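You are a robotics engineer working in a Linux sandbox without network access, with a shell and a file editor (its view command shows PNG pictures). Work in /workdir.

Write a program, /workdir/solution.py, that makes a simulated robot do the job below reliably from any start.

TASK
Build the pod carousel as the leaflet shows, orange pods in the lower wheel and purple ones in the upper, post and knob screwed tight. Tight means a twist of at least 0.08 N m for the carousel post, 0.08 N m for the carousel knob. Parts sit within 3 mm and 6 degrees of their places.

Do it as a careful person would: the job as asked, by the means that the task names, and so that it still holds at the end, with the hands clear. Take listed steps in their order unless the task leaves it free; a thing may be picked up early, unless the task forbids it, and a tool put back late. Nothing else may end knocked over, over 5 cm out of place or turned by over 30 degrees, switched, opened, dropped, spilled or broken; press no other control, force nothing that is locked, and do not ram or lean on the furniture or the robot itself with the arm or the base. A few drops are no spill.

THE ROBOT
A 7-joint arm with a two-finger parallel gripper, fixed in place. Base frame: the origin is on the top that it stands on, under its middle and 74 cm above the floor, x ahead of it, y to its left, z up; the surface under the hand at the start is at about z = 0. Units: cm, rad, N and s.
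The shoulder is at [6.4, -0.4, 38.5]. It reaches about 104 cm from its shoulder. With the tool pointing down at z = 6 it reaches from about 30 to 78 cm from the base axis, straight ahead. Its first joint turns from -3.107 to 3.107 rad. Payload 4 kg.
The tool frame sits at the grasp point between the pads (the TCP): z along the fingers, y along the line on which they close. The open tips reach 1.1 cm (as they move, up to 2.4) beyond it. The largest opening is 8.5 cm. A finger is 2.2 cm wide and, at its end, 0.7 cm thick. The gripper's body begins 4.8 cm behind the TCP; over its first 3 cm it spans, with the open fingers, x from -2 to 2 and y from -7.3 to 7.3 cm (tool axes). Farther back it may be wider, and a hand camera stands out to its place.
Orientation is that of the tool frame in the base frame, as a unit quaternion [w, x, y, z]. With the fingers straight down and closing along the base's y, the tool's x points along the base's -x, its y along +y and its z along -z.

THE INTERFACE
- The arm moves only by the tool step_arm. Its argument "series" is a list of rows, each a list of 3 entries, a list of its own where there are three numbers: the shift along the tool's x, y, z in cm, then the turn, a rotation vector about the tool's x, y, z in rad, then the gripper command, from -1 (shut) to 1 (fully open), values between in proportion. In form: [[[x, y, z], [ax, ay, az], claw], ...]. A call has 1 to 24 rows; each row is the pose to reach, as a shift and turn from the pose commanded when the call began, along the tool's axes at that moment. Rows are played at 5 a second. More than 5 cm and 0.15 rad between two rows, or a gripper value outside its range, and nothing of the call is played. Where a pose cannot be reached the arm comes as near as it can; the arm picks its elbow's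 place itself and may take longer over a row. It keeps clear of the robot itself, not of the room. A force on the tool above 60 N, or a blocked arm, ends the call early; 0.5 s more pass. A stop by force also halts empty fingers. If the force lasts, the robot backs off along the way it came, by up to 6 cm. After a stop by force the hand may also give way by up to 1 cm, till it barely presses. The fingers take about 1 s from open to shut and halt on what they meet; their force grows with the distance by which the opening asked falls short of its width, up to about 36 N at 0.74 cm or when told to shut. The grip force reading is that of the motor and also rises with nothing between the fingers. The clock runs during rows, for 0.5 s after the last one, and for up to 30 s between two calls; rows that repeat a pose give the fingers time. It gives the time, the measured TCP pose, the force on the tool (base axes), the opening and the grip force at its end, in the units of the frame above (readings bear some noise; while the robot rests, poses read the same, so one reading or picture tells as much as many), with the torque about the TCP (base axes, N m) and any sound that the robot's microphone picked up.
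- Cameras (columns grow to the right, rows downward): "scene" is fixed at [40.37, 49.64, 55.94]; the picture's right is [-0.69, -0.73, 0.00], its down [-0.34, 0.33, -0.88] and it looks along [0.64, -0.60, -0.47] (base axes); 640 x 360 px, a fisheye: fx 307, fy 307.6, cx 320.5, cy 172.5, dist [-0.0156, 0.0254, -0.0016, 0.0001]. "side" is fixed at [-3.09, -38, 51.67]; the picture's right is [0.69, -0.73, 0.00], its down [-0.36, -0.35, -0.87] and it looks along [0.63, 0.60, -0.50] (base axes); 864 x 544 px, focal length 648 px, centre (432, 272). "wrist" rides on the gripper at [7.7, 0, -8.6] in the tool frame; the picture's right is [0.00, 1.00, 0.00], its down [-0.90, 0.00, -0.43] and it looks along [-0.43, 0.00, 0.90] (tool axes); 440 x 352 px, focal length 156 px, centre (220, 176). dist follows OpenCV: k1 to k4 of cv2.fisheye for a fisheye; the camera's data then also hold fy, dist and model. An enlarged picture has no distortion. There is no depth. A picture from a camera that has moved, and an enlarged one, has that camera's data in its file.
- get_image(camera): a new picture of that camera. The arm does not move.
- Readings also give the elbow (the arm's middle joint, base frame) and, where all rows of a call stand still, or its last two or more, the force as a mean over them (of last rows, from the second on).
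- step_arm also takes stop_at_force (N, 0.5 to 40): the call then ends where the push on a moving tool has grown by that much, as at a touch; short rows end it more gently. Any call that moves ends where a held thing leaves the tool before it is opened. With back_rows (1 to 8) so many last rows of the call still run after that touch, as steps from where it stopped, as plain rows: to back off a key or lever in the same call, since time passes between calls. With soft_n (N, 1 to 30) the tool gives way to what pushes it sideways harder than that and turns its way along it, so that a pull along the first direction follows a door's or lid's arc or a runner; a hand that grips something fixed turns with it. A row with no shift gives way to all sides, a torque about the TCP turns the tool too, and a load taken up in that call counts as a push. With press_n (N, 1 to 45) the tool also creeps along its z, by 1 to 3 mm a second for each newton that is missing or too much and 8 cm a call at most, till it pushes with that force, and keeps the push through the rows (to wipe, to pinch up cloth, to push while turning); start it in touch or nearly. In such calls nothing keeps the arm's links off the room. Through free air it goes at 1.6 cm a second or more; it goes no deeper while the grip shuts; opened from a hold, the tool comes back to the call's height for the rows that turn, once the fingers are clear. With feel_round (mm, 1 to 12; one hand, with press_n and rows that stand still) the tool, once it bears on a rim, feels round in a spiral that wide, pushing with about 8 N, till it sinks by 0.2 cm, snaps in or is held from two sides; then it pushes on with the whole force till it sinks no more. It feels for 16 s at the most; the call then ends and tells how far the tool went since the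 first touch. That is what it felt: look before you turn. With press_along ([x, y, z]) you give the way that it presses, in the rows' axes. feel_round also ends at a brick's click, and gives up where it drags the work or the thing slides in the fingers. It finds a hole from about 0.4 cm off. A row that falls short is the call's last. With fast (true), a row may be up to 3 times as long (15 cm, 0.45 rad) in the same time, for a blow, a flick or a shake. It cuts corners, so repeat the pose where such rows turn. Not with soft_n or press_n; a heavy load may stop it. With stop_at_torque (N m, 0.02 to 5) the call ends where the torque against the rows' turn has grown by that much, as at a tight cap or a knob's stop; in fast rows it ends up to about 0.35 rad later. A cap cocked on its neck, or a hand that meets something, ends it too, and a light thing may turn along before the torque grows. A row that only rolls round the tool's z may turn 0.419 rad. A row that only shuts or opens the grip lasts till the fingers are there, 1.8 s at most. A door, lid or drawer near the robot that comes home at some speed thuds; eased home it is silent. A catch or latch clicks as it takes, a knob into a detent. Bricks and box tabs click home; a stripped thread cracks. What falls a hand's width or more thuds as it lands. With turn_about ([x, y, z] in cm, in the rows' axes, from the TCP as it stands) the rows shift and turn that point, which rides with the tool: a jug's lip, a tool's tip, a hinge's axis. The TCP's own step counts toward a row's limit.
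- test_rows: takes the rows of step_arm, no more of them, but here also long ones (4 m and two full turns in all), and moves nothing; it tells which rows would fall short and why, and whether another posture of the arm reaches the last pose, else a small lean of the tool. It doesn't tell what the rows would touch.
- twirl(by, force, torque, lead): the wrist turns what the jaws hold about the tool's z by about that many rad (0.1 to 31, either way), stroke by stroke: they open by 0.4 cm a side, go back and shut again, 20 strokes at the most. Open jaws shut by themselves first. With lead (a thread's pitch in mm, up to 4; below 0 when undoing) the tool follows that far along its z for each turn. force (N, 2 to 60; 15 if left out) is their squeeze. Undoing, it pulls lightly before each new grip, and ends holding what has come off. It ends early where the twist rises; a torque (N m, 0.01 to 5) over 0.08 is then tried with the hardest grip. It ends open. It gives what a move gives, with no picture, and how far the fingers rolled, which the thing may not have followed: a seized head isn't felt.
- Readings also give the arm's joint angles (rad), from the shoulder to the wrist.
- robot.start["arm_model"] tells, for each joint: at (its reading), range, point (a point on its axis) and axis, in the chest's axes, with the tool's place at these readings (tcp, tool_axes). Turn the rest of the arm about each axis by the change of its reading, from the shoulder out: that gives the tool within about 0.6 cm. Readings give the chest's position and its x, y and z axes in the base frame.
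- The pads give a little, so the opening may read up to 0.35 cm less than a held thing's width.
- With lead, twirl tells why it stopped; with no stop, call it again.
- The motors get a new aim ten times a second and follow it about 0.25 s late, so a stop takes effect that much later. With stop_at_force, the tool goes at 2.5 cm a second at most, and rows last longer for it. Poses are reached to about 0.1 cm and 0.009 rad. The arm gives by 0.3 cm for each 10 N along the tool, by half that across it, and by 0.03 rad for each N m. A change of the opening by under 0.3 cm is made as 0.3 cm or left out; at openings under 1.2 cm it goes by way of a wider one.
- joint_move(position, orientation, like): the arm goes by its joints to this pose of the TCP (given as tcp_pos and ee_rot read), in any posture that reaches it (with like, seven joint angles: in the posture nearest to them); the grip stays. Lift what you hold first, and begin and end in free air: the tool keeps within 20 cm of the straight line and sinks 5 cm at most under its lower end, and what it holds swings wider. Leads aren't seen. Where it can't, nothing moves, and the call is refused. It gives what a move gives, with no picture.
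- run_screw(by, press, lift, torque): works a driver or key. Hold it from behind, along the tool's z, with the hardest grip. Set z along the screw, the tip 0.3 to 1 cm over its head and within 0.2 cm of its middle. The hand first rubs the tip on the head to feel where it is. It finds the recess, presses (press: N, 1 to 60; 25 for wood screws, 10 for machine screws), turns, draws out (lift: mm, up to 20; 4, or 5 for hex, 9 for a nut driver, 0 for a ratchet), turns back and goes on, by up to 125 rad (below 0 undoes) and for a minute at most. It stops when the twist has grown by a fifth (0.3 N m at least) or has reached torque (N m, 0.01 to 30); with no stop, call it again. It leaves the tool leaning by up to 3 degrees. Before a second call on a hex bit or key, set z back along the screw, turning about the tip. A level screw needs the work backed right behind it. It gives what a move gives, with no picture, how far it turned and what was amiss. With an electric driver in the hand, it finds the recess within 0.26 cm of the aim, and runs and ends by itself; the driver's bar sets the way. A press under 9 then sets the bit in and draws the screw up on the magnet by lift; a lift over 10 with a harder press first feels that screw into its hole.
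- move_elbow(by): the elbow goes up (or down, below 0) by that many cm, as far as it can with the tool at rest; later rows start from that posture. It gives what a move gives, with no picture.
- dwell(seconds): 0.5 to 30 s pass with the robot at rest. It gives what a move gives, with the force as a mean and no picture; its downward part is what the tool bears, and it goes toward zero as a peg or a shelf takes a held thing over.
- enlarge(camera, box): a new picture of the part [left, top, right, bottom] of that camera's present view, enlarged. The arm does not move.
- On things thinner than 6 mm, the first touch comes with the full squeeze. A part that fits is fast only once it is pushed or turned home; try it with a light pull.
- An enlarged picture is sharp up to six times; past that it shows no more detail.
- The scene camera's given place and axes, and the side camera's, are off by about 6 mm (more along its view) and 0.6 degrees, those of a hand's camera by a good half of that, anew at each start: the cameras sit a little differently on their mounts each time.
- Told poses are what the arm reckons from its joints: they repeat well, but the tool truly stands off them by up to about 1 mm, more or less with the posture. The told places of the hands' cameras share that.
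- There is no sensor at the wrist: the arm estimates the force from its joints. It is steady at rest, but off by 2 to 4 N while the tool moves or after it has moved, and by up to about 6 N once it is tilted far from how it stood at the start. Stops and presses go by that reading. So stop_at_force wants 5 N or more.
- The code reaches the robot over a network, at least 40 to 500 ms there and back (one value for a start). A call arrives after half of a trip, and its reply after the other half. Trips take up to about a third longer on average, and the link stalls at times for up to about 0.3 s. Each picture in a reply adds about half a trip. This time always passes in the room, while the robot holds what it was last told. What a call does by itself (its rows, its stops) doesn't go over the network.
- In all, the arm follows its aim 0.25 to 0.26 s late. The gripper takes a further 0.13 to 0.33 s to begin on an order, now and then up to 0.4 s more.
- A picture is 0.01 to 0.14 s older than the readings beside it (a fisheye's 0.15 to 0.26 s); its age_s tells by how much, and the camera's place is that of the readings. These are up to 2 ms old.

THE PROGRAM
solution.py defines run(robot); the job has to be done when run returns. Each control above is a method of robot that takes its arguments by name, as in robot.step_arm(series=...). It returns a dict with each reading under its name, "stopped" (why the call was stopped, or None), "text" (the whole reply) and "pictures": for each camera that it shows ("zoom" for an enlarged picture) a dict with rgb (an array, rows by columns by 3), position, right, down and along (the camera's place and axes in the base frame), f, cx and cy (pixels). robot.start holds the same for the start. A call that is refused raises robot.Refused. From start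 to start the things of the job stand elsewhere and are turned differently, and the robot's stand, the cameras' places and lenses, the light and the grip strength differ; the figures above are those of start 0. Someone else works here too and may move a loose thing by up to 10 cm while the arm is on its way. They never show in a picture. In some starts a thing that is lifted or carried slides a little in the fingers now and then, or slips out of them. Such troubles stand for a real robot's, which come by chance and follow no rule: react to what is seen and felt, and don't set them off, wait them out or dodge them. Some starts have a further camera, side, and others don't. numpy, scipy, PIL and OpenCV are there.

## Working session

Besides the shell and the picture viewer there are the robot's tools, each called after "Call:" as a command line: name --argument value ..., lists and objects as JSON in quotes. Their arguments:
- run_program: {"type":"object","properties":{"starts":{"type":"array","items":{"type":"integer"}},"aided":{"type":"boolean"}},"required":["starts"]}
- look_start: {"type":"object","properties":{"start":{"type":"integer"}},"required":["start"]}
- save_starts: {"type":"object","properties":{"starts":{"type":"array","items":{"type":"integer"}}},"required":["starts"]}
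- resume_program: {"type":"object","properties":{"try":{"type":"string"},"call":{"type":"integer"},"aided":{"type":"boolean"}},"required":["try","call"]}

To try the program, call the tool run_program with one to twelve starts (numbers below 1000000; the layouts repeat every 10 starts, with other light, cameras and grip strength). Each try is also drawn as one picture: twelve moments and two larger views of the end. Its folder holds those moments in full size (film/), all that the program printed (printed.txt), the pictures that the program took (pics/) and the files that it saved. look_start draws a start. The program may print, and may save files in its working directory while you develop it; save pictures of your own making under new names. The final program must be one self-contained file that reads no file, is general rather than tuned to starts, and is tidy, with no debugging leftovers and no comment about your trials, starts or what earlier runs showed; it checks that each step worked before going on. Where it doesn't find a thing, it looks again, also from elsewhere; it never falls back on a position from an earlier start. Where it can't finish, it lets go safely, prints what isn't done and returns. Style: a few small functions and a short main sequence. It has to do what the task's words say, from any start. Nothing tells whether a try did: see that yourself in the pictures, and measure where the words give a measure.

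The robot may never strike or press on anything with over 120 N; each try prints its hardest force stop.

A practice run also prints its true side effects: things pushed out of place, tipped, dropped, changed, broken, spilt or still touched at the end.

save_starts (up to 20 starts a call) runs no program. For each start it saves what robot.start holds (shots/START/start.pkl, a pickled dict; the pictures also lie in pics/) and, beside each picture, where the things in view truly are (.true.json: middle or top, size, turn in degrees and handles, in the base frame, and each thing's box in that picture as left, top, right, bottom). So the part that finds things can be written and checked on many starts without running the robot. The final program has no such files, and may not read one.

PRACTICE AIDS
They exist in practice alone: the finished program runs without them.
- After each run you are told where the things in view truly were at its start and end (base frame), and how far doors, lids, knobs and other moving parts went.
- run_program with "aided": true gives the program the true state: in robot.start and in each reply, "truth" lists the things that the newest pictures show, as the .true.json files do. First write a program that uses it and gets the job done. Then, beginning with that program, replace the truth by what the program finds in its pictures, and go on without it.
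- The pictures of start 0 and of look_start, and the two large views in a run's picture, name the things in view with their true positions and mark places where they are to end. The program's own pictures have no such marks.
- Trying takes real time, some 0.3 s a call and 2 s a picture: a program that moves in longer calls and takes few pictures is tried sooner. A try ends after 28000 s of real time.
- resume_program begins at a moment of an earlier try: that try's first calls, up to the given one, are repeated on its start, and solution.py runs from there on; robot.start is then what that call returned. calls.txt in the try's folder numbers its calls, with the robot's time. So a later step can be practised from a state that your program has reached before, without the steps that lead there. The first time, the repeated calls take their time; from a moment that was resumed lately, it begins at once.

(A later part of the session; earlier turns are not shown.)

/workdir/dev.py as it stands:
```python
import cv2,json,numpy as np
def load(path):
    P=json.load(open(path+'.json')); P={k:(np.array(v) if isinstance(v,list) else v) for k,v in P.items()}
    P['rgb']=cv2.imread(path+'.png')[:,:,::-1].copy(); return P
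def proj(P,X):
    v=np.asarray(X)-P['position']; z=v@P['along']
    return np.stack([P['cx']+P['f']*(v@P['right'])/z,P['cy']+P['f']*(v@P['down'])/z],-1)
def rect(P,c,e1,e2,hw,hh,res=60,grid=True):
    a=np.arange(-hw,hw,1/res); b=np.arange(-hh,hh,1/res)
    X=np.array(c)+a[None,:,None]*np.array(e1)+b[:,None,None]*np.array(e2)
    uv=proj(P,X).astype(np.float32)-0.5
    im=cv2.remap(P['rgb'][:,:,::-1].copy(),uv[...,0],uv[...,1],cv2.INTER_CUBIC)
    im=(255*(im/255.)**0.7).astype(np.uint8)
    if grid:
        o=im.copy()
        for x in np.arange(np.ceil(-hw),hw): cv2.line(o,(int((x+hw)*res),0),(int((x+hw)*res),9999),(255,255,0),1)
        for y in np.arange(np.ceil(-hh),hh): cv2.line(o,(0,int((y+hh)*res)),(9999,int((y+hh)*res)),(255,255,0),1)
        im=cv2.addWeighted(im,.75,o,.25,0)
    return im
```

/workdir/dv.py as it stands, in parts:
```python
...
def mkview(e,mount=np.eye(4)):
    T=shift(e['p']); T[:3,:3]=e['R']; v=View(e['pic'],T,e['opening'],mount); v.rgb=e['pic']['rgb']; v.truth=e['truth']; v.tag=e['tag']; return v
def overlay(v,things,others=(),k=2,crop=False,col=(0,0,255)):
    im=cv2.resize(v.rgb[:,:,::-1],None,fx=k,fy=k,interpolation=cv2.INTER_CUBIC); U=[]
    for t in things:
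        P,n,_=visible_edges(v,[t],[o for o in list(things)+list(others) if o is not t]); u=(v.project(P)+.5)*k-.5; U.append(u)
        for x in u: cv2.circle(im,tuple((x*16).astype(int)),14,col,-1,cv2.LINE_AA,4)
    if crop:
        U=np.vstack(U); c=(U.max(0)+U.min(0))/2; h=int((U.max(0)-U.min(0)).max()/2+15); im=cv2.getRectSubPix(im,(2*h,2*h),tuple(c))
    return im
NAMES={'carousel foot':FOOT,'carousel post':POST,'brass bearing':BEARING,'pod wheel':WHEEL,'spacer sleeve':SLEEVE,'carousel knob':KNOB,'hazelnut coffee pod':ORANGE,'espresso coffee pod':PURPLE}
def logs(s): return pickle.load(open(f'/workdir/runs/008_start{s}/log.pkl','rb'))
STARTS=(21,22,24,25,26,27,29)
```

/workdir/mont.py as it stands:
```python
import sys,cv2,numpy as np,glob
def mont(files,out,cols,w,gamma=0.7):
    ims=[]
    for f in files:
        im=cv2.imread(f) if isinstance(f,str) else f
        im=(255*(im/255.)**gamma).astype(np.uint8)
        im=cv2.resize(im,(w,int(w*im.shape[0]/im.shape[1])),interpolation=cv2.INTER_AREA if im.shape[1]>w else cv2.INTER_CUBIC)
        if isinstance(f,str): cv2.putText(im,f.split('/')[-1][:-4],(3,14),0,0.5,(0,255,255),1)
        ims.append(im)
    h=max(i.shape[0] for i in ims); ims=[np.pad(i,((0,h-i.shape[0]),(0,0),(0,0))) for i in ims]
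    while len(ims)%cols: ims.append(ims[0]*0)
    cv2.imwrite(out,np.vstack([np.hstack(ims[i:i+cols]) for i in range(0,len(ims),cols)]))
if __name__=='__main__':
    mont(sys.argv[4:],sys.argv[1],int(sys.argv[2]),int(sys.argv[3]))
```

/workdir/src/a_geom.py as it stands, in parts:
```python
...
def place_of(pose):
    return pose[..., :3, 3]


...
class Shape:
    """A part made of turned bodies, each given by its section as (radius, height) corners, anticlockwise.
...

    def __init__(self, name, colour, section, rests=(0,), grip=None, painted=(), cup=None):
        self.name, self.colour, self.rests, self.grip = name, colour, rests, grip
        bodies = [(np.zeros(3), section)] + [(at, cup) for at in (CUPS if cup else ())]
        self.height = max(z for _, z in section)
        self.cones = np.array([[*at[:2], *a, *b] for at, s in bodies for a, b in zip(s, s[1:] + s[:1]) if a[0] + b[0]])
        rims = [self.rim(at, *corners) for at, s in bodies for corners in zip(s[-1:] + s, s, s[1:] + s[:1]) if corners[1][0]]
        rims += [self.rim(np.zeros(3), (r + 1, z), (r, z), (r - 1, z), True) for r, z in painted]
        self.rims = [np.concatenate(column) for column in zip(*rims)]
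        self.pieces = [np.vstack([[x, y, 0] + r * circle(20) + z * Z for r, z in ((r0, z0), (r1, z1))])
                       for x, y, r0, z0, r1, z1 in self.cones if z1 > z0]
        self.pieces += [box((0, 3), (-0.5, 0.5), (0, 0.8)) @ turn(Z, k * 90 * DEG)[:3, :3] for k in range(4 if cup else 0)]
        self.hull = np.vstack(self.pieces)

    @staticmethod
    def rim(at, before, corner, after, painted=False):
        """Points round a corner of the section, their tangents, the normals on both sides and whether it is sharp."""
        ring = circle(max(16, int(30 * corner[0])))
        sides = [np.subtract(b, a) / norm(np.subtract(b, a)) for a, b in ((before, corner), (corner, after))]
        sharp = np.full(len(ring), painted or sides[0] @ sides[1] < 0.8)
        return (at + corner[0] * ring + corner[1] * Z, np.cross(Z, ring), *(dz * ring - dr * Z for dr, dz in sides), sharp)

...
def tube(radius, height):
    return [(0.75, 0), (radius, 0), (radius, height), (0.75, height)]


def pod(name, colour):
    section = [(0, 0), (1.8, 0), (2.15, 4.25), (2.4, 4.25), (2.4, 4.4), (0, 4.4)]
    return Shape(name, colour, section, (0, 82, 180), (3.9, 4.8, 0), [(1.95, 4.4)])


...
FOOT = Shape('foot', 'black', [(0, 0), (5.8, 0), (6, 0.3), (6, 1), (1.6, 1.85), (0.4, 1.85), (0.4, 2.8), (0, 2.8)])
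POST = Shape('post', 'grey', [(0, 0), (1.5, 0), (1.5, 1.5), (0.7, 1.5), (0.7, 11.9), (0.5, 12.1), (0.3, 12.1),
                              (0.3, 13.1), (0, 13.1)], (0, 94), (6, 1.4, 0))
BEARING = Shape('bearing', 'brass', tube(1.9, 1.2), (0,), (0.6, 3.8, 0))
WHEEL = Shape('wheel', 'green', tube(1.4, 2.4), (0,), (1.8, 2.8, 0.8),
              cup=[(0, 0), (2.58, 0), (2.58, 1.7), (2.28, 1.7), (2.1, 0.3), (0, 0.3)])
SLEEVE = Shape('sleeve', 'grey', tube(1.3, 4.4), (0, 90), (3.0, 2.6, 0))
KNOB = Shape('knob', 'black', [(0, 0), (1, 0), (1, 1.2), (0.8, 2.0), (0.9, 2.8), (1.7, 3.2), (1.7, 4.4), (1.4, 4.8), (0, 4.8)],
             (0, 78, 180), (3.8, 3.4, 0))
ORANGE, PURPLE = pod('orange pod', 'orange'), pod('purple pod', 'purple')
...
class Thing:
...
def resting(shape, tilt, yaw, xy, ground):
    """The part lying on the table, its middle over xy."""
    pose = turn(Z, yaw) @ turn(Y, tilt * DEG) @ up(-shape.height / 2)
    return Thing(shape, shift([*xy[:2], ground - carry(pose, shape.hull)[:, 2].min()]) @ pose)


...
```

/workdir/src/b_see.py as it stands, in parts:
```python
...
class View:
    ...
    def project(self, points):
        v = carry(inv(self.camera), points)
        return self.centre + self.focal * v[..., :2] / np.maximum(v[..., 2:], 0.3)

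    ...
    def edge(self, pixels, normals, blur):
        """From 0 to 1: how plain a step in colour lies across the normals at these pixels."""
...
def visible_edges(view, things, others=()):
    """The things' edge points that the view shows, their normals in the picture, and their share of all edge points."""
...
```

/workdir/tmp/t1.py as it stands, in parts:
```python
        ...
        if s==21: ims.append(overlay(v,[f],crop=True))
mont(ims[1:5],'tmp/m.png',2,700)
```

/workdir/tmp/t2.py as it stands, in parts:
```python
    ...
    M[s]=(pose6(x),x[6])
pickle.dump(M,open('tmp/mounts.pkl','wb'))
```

```bash
cd /workdir && cat > tmp/t3.py <<'E'
exec(open('dv.py').read())
M=pickle.load(open('tmp/mounts.pkl','rb'))
def best(v,sh,c,tilt,n=24,span=360):
    c0=[resting(sh,tilt,y,c,0) for y in np.arange(n)*span*DEG/n]
    sc=[]
    for t in c0:
        P,N,_=visible_edges(v,[t]); sc.append(v.edge(v.project(P)[None],N,4.).mean())
    out=[]
    for i in np.argsort(sc)[::-1][:3]:
        t=c0[i]; fit(v,[t],[.3,.3,0,0,0,.15*(n>1)]); out.append((fit(v,[t],[.1,.1,0,0,0,.03*(n>1)]),t))
    return max(out,key=lambda o:o[0])
D=[]
for s in STARTS:
    for v in [mkview(e,M[s][0]) for e in logs(s)][16:]:
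        if v.tag.startswith('wide'): continue
        ts=[t for t in v.truth if v.tag in t['name']]; t=min(ts,key=lambda t:norm(np.array(t['centre'][:2])-place_of(v.tool)[:2])); sh=NAMES[t['name']]
        sc,th=best(v,sh,t['centre'],t['tilt'],*{POST:(36,),KNOB:(24,),WHEEL:(9,90)}.get(sh,(1,)))
        print(s,v.tag,round(sc,2),th.middle-t['centre']); D.append((s,v,th))
for k,name in enumerate(('post','knob','wheel')):
    pass
ims=[overlay(v,[t],k=3,crop=True) for n in ('post','knob','wheel') for s,v,t in D if v.tag==n and s in (21,24)]
mont([ims[i] for i in (0,2,4,1,3,5)],'tmp/m.png',3,600)
pickle.dump([(s,v.tag,t.pose) for s,v,t in D],open('tmp/fits.pkl','wb'))
E
python3 tmp/t3.py; ls runs/003_start0/pics/*.png | xargs -n1 basename | tr '\n' ' '
```

```text
21 post 0.34 [0.052 0.044 0.044]
21 knob 0.48 [ 0.053  0.064 -0.003]
21 bearing 0.99 [ 0.045  0.022 -0.   ]
21 sleeve 0.84 [0.067 0.012 0.   ]
21 wheel 0.65 [0.002 0.002 0.   ]
22 post 0.54 [-0.092  0.003  0.044]
22 knob 0.43 [-0.067  0.114 -0.003]
22 bearing 0.91 [0.085 0.016 0.   ]
22 sleeve 0.8 [ 0.036  0.072 -0.   ]
22 wheel 0.43 [0.041 0.042 0.   ]
24 post 0.45 [-0.122 -0.012  0.044]
24 knob 0.56 [-0.121 -0.11  -0.003]
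24 bearing 0.81 [-0.018 -0.081  0.   ]
24 sleeve 0.93 [-0.185 -0.078  0.   ]
24 wheel 0.71 [-0.063 -0.036  0.   ]
25 post 0.39 [-0.051 -0.11   0.044]
25 knob 0.48 [-0.024  0.068 -0.003]
25 bearing 0.95 [-0.048 -0.019  0.   ]
25 sleeve 0.8 [-0.044 -0.018 -0.   ]
25 wheel 0.67 [-0.05  -0.044 -0.   ]
26 post 0.67 [-0.046  0.006  0.044]
26 knob 0.63 [-0.024 -0.037 -0.003]
26 bearing 0.99 [ 0.023 -0.026  0.   ]
26 sleeve 0.89 [-0.073 -0.009  0.   ]
26 wheel 0.68 [-0.015  0.011  0.   ]
27 post 0.55 [-0.047  0.091  0.044]
27 knob 0.59 [-0.026  0.009 -0.003]
27 bearing 1.0 [ 0.007 -0.011  0.   ]
27 sleeve 0.83 [ 0.003  0.038 -0.   ]
27 wheel 0.69 [0.003 0.014 0.   ]
29 post 0.57 [-0.056 -0.029  0.044]
29 knob 0.63 [-0.137  0.047 -0.003]
29 bearing 0.37 [-0.122 -0.07  -0.   ]
29 sleeve 0.92 [-0.124 -0.024 -0.   ]
29 wheel 0.7 [-0.123 -0.041  0.   ]
000_scene.png 000_side.png 000_wrist.png 001_zoom.png 003_zoom.png 006_zoom.png 011_zoom.png 012_zoom.png 017_zoom.png 018_zoom.png 023_zoom.png 024_zoom.png 029_zoom.png 030_zoom.png 035_zoom.png 036_zoom.png 041_zoom.png 043_zoom.png 048_zoom.png 049_zoom.png 
```

View /workdir/tmp/m.png

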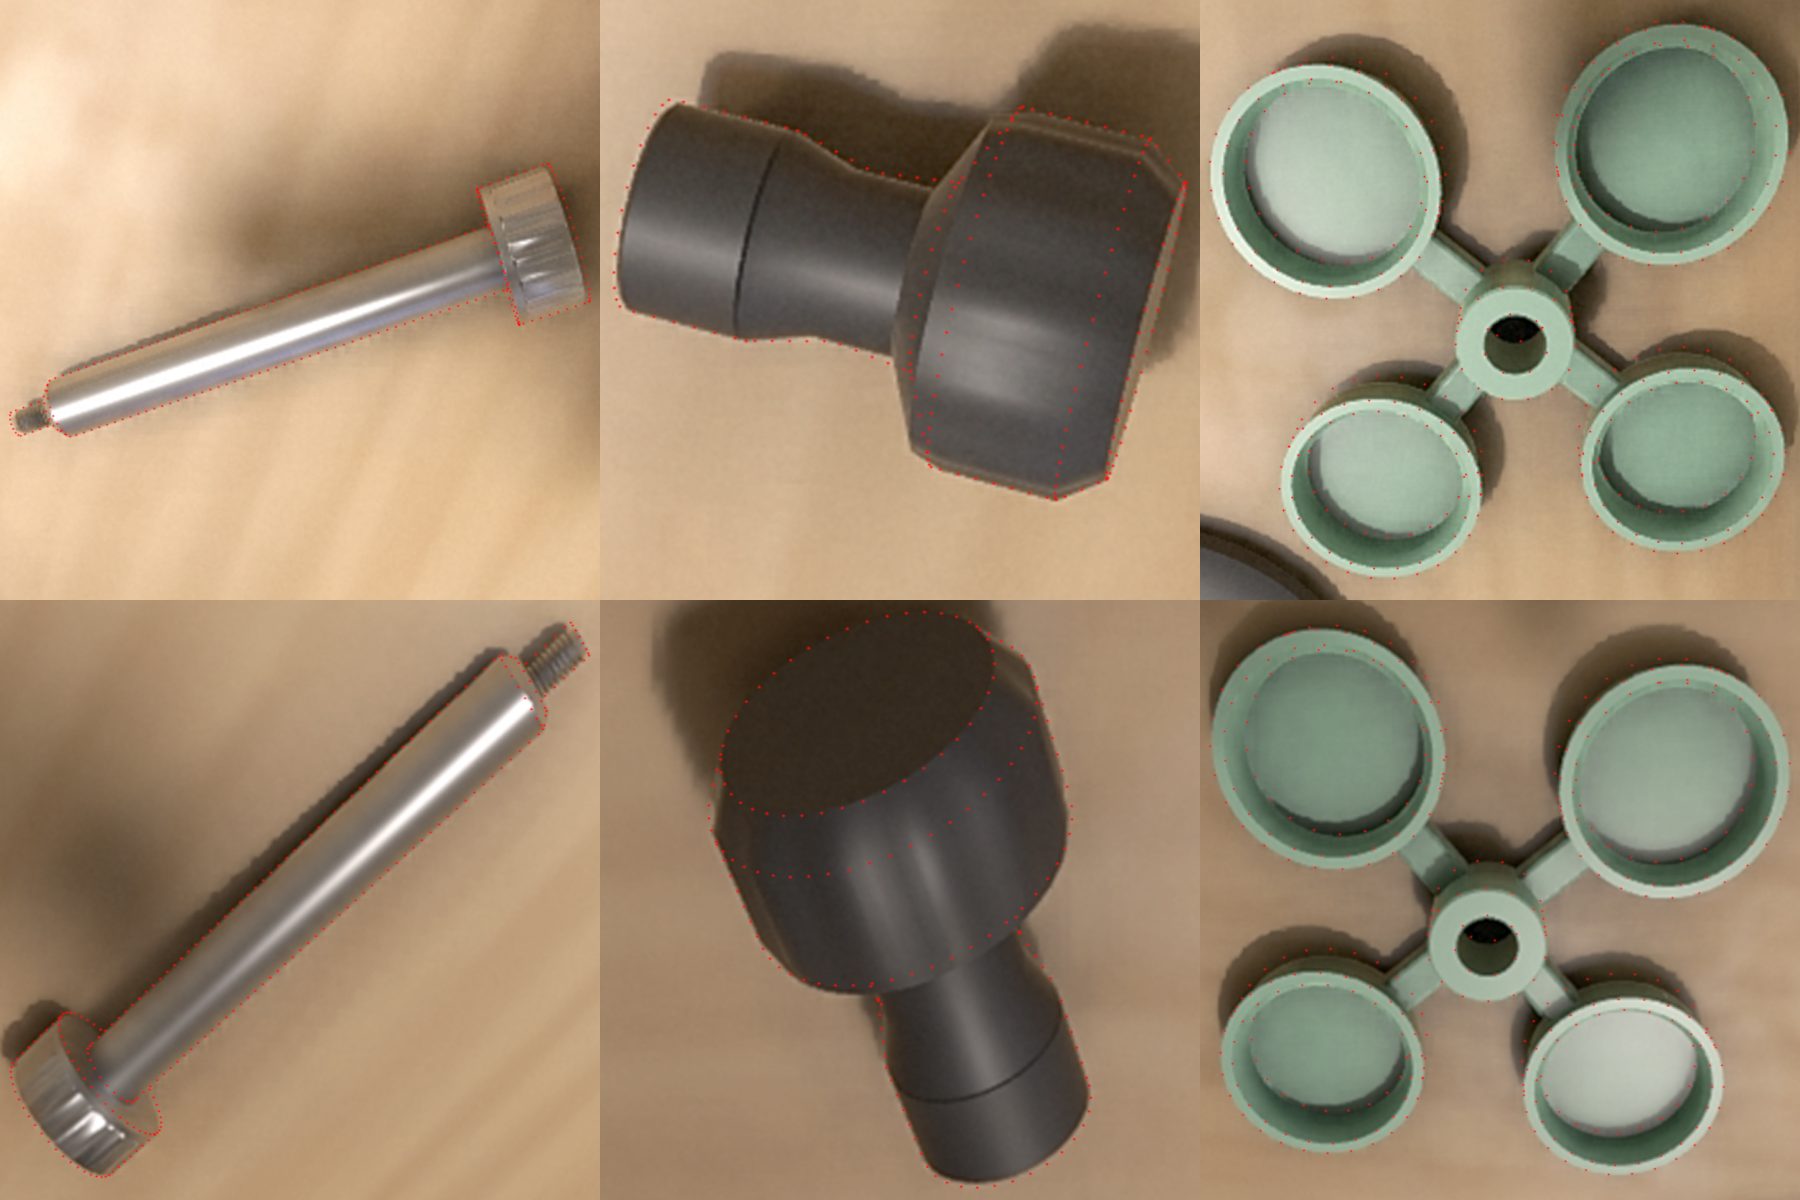

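```bash
cd /workdir && cat > tmp/t4.py <<'E'
exec(open('dv.py').read())
import dev
M=pickle.load(open('tmp/mounts.pkl','rb')); F=pickle.load(open('tmp/fits.pkl','rb'))
VS={s:[mkview(e,M[s][0]) for e in logs(s)] for s in STARTS}
def data(tag): return [([v for v in VS[s] if v.tag==tag][0],p.copy()) for s,t,p in F if t==tag]
def tune(make,x,D,slack,rounds=4):
    x=np.array(x,float)
    def score(x):
        sh=make(*x); r=[]
        for v,p in D:
            P,N,_=visible_edges(v,[Thing(sh,p)]); r.append(v.edge(v.project(P)[None],N,1.).mean())
        return np.mean(r)
    for k in range(rounds):
        for i in range(len(x)):
            c=np.array([-3,-2,-1,0,1,2,3])*(.04 if k<2 else .015); sc=[score(x+np.eye(len(x))[i]*d) for d in c]; x[i]+=c[np.argmax(sc)]
        sh=make(*x); S=[]
        for j,(v,p) in enumerate(D):
            t=Thing(sh,p); S.append(fit(v,[t],slack)); D[j]=(v,t.pose)
        print(x,np.round(S,2))
    return make(*x)
w=sys.argv[1]
if w=='a':
  tune(lambda r0,z1,r2,z2,r3,z3,r4,z4,z5,r6: Shape('k','',[(0,0),(r0,0),(r0,z1),(r2,z2),(r3,z3),(r4,z4),(r4,z5),(r6,4.8),(0,4.8)],painted=[]),[.98,1.2,.8,2,.8,2.6,1.68,3.05,4.4,1.4],data('knob'),[.05,.05,.03,0,0,.01])
  tune(lambda r0,z1,r2,z2,r3,z3,r4: Shape('k','',[(0,0),(r0,0),(r0,z1),(r2,z1),(r2,z2),(r3,z3),(r4,z3),(r4,13.1),(0,13.1)]),[1.48,1.5,.7,11.9,.5,12.1,.3],data('post'),[.05,.05,.03,0,0,.01])
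else:
  tune(lambda r0,r1,h,r2,r3,h3,rh,hh,rb: Shape('k','',[(rb,0),(rh,0),(rh,hh),(rb,hh)],cup=[(0,0),(r0,0),(r1,h),(r2,h),(r3,h3),(0,h3)]),[2.3,2.58,1.7,2.28,2.05,.3,1.4,2.4,.75],data('wheel'),[.05,.05,0,0,0,.01])
  tune(lambda r,rb,h: Shape('k','',[(rb,0),(r,0),(r,h),(rb,h)]),[1.3,.75,4.4],data('sleeve'),[.05,.05,0,0,0,0],3)
  tune(lambda r,rb,h: Shape('k','',[(rb,0),(r,0),(r,h),(rb,h)]),[1.9,.75,1.2],data('bearing'),[.05,.05,0,0,0,0],3)
E
export OMP_NUM_THREADS=1; python3 tmp/t4.py a > tmp/a.txt & python3 tmp/t4.py b; wait; cat tmp/a.txt; python3 mont.py tmp/m.png 6 300 runs/003_start0/pics/0{11,12,17,18,23,24,29,30,35,36,41,43,48,49}_zoom.png
```

```text
[2.42 2.58 1.62 2.28 2.13 0.3  1.36 2.44 0.75] [0.81 0.54 0.81 0.75 0.8  0.84 0.77]
[2.42 2.58 1.62 2.28 2.13 0.3  1.36 2.44 0.75] [0.8  0.54 0.81 0.75 0.8  0.84 0.77]
[2.435 2.58  1.605 2.295 2.13  0.345 1.36  2.41  0.735] [0.81 0.58 0.82 0.78 0.82 0.84 0.81]
[2.435 2.58  1.605 2.295 2.115 0.36  1.36  2.395 0.735] [0.81 0.58 0.8  0.79 0.82 0.83 0.79]
[1.3  0.75 4.36] [0.82 0.8  0.93 0.81 0.92 0.84 0.92]
[1.3  0.75 4.36] [0.82 0.8  0.93 0.81 0.92 0.84 0.92]
[1.3   0.735 4.345] [0.82 0.82 0.93 0.83 0.92 0.84 0.92]
[1.9  0.75 1.16] [0.99 0.92 0.89 0.95 0.99 1.   0.43]
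[1.9  0.75 1.12] [0.99 0.94 0.9  0.95 1.   1.   0.44]
[1.9   0.735 1.09 ] [1.   0.99 0.92 0.98 1.   0.99 0.52]
[0.98 1.08 0.8  1.92 0.8  2.6  1.68 3.05 4.36 1.4 ] [0.74 0.78 0.84 0.86 0.71 0.91 0.66]
[0.98 1.2  0.8  1.8  0.8  2.6  1.68 3.05 4.36 1.4 ] [0.75 0.85 0.85 0.87 0.73 0.92 0.69]
[0.98  1.2   0.8   1.8   0.815 2.6   1.68  3.035 4.36  1.4  ] [0.77 0.85 0.83 0.88 0.87 0.93 0.76]
[0.98  1.2   0.8   1.8   0.815 2.6   1.68  3.035 4.36  1.4  ] [0.77 0.85 0.83 0.88 0.87 0.92 0.75]
[ 1.48  1.46  0.7  11.82  0.5  12.1   0.18] [0.44 0.44 0.47 0.43 0.76 0.73 0.67]
[ 1.48  1.42  0.7  11.82  0.5  12.1   0.18] [0.54 0.64 0.58 0.54 0.78 0.78 0.73]
[ 1.48   1.405  0.685 11.82   0.515 12.1    0.18 ] [0.59 0.68 0.67 0.5  0.68 0.75 0.73]
[ 1.48   1.39   0.685 11.865  0.53  12.1    0.18 ] [0.62 0.69 0.66 0.52 0.68 0.75 0.76]
```

View /workdir/tmp/m.png

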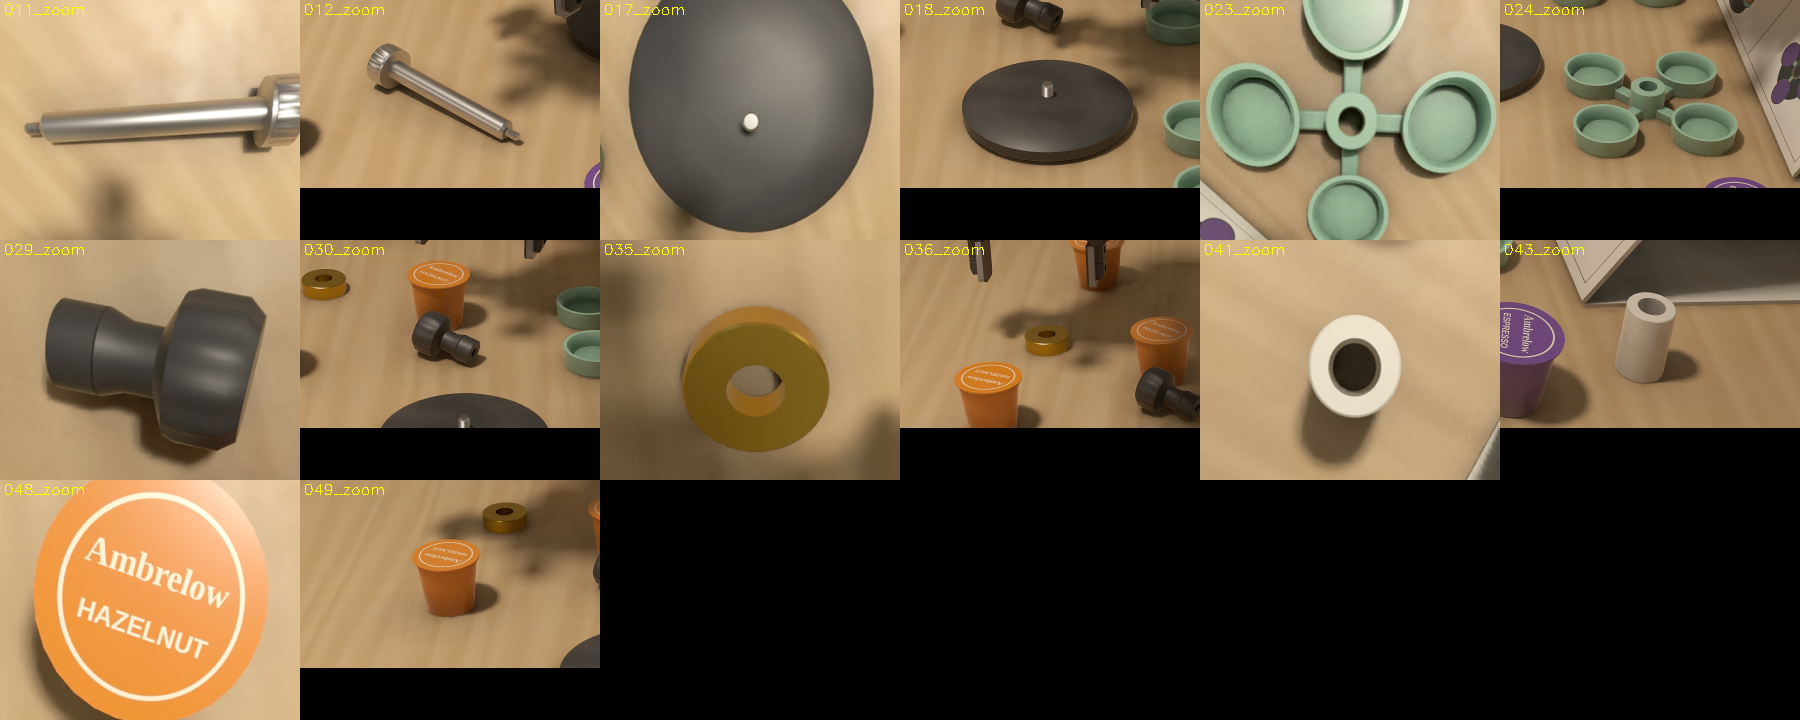

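```bash
cd /workdir && python3 - <<'E'
import re
s=open('src/a_geom.py').read()
s=s.replace("grip=None, painted=(), cup=None","grip=None, cup=None")
s=s.replace("        rims += [self.rim(np.zeros(3), (r + 1, z), (r, z), (r - 1, z), True) for r, z in painted]\n","")
s=s.replace("corner, after, painted=False)","corner, after)").replace("painted or sides","sides")
s=s.replace(", (3.9, 4.8, 0), [(1.95, 4.4)])",", (3.9, 4.8, 0))")
s=s.replace("[(0, 0), (1.5, 0), (1.5, 1.5), (0.7, 1.5), (0.7, 11.9), (0.5, 12.1), (0.3, 12.1),\n                              (0.3, 13.1), (0, 13.1)]","[(0, 0), (1.48, 0), (1.48, 1.4), (0.69, 1.4), (0.69, 11.87), (0.53, 12.1), (0.28, 12.1),\n                              (0.28, 13.1), (0, 13.1)]")
s=s.replace("cup=[(0, 0), (2.58, 0), (2.58, 1.7), (2.28, 1.7), (2.1, 0.3), (0, 0.3)]","cup=[(0, 0), (2.43, 0), (2.58, 1.6), (2.29, 1.6), (2.12, 0.35), (0, 0.35)]").replace("tube(1.4, 2.4)","tube(1.37, 2.4)")
s=s.replace("[(0, 0), (1, 0), (1, 1.2), (0.8, 2.0), (0.9, 2.8), (1.7, 3.2), (1.7, 4.4), (1.4, 4.8), (0, 4.8)],\n             (0, 78","[(0, 0), (0.98, 0), (0.98, 1.2), (0.8, 1.8), (0.8, 2.6), (1.68, 3.03), (1.68, 4.37), (1.4, 4.8),\n                               (0, 4.8)], (0, 78")
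open('src/a_geom.py','w').write(s)
E
cat > tmp/t5.py <<'E'
exec(open('dv.py').read())
ims=[]
for s,ks in ((21,(4,)),(22,(7,)),(24,(1,)),(25,(5,)),(26,(9,)),(29,(2,))):
    V=[mkview(e) for e in logs(s)]
    ref=np.median([np.median(v.image.reshape(-1,3),0) for v in V[1:11]],0); print(s,ref)
    for k in ks:
        v=V[k]; ims+=[v.rgb[:,:,::-1].copy()]+[cv2.applyColorMap(np.clip((v.image[...,i]-ref[i])/g*128+128,0,255).astype(np.uint8),cv2.COLORMAP_JET) for i,g in ((1,.2),(2,.4))]
mont(ims,'tmp/m.png',6,300,1)
E
python3 tmp/t5.py
```

```text
21 [4.904 0.232 0.326]
22 [4.554 0.176 0.345]
24 [4.609 0.244 0.327]
25 [4.65  0.182 0.336]
26 [4.728 0.207 0.398]
29 [4.652 0.301 0.399]
```

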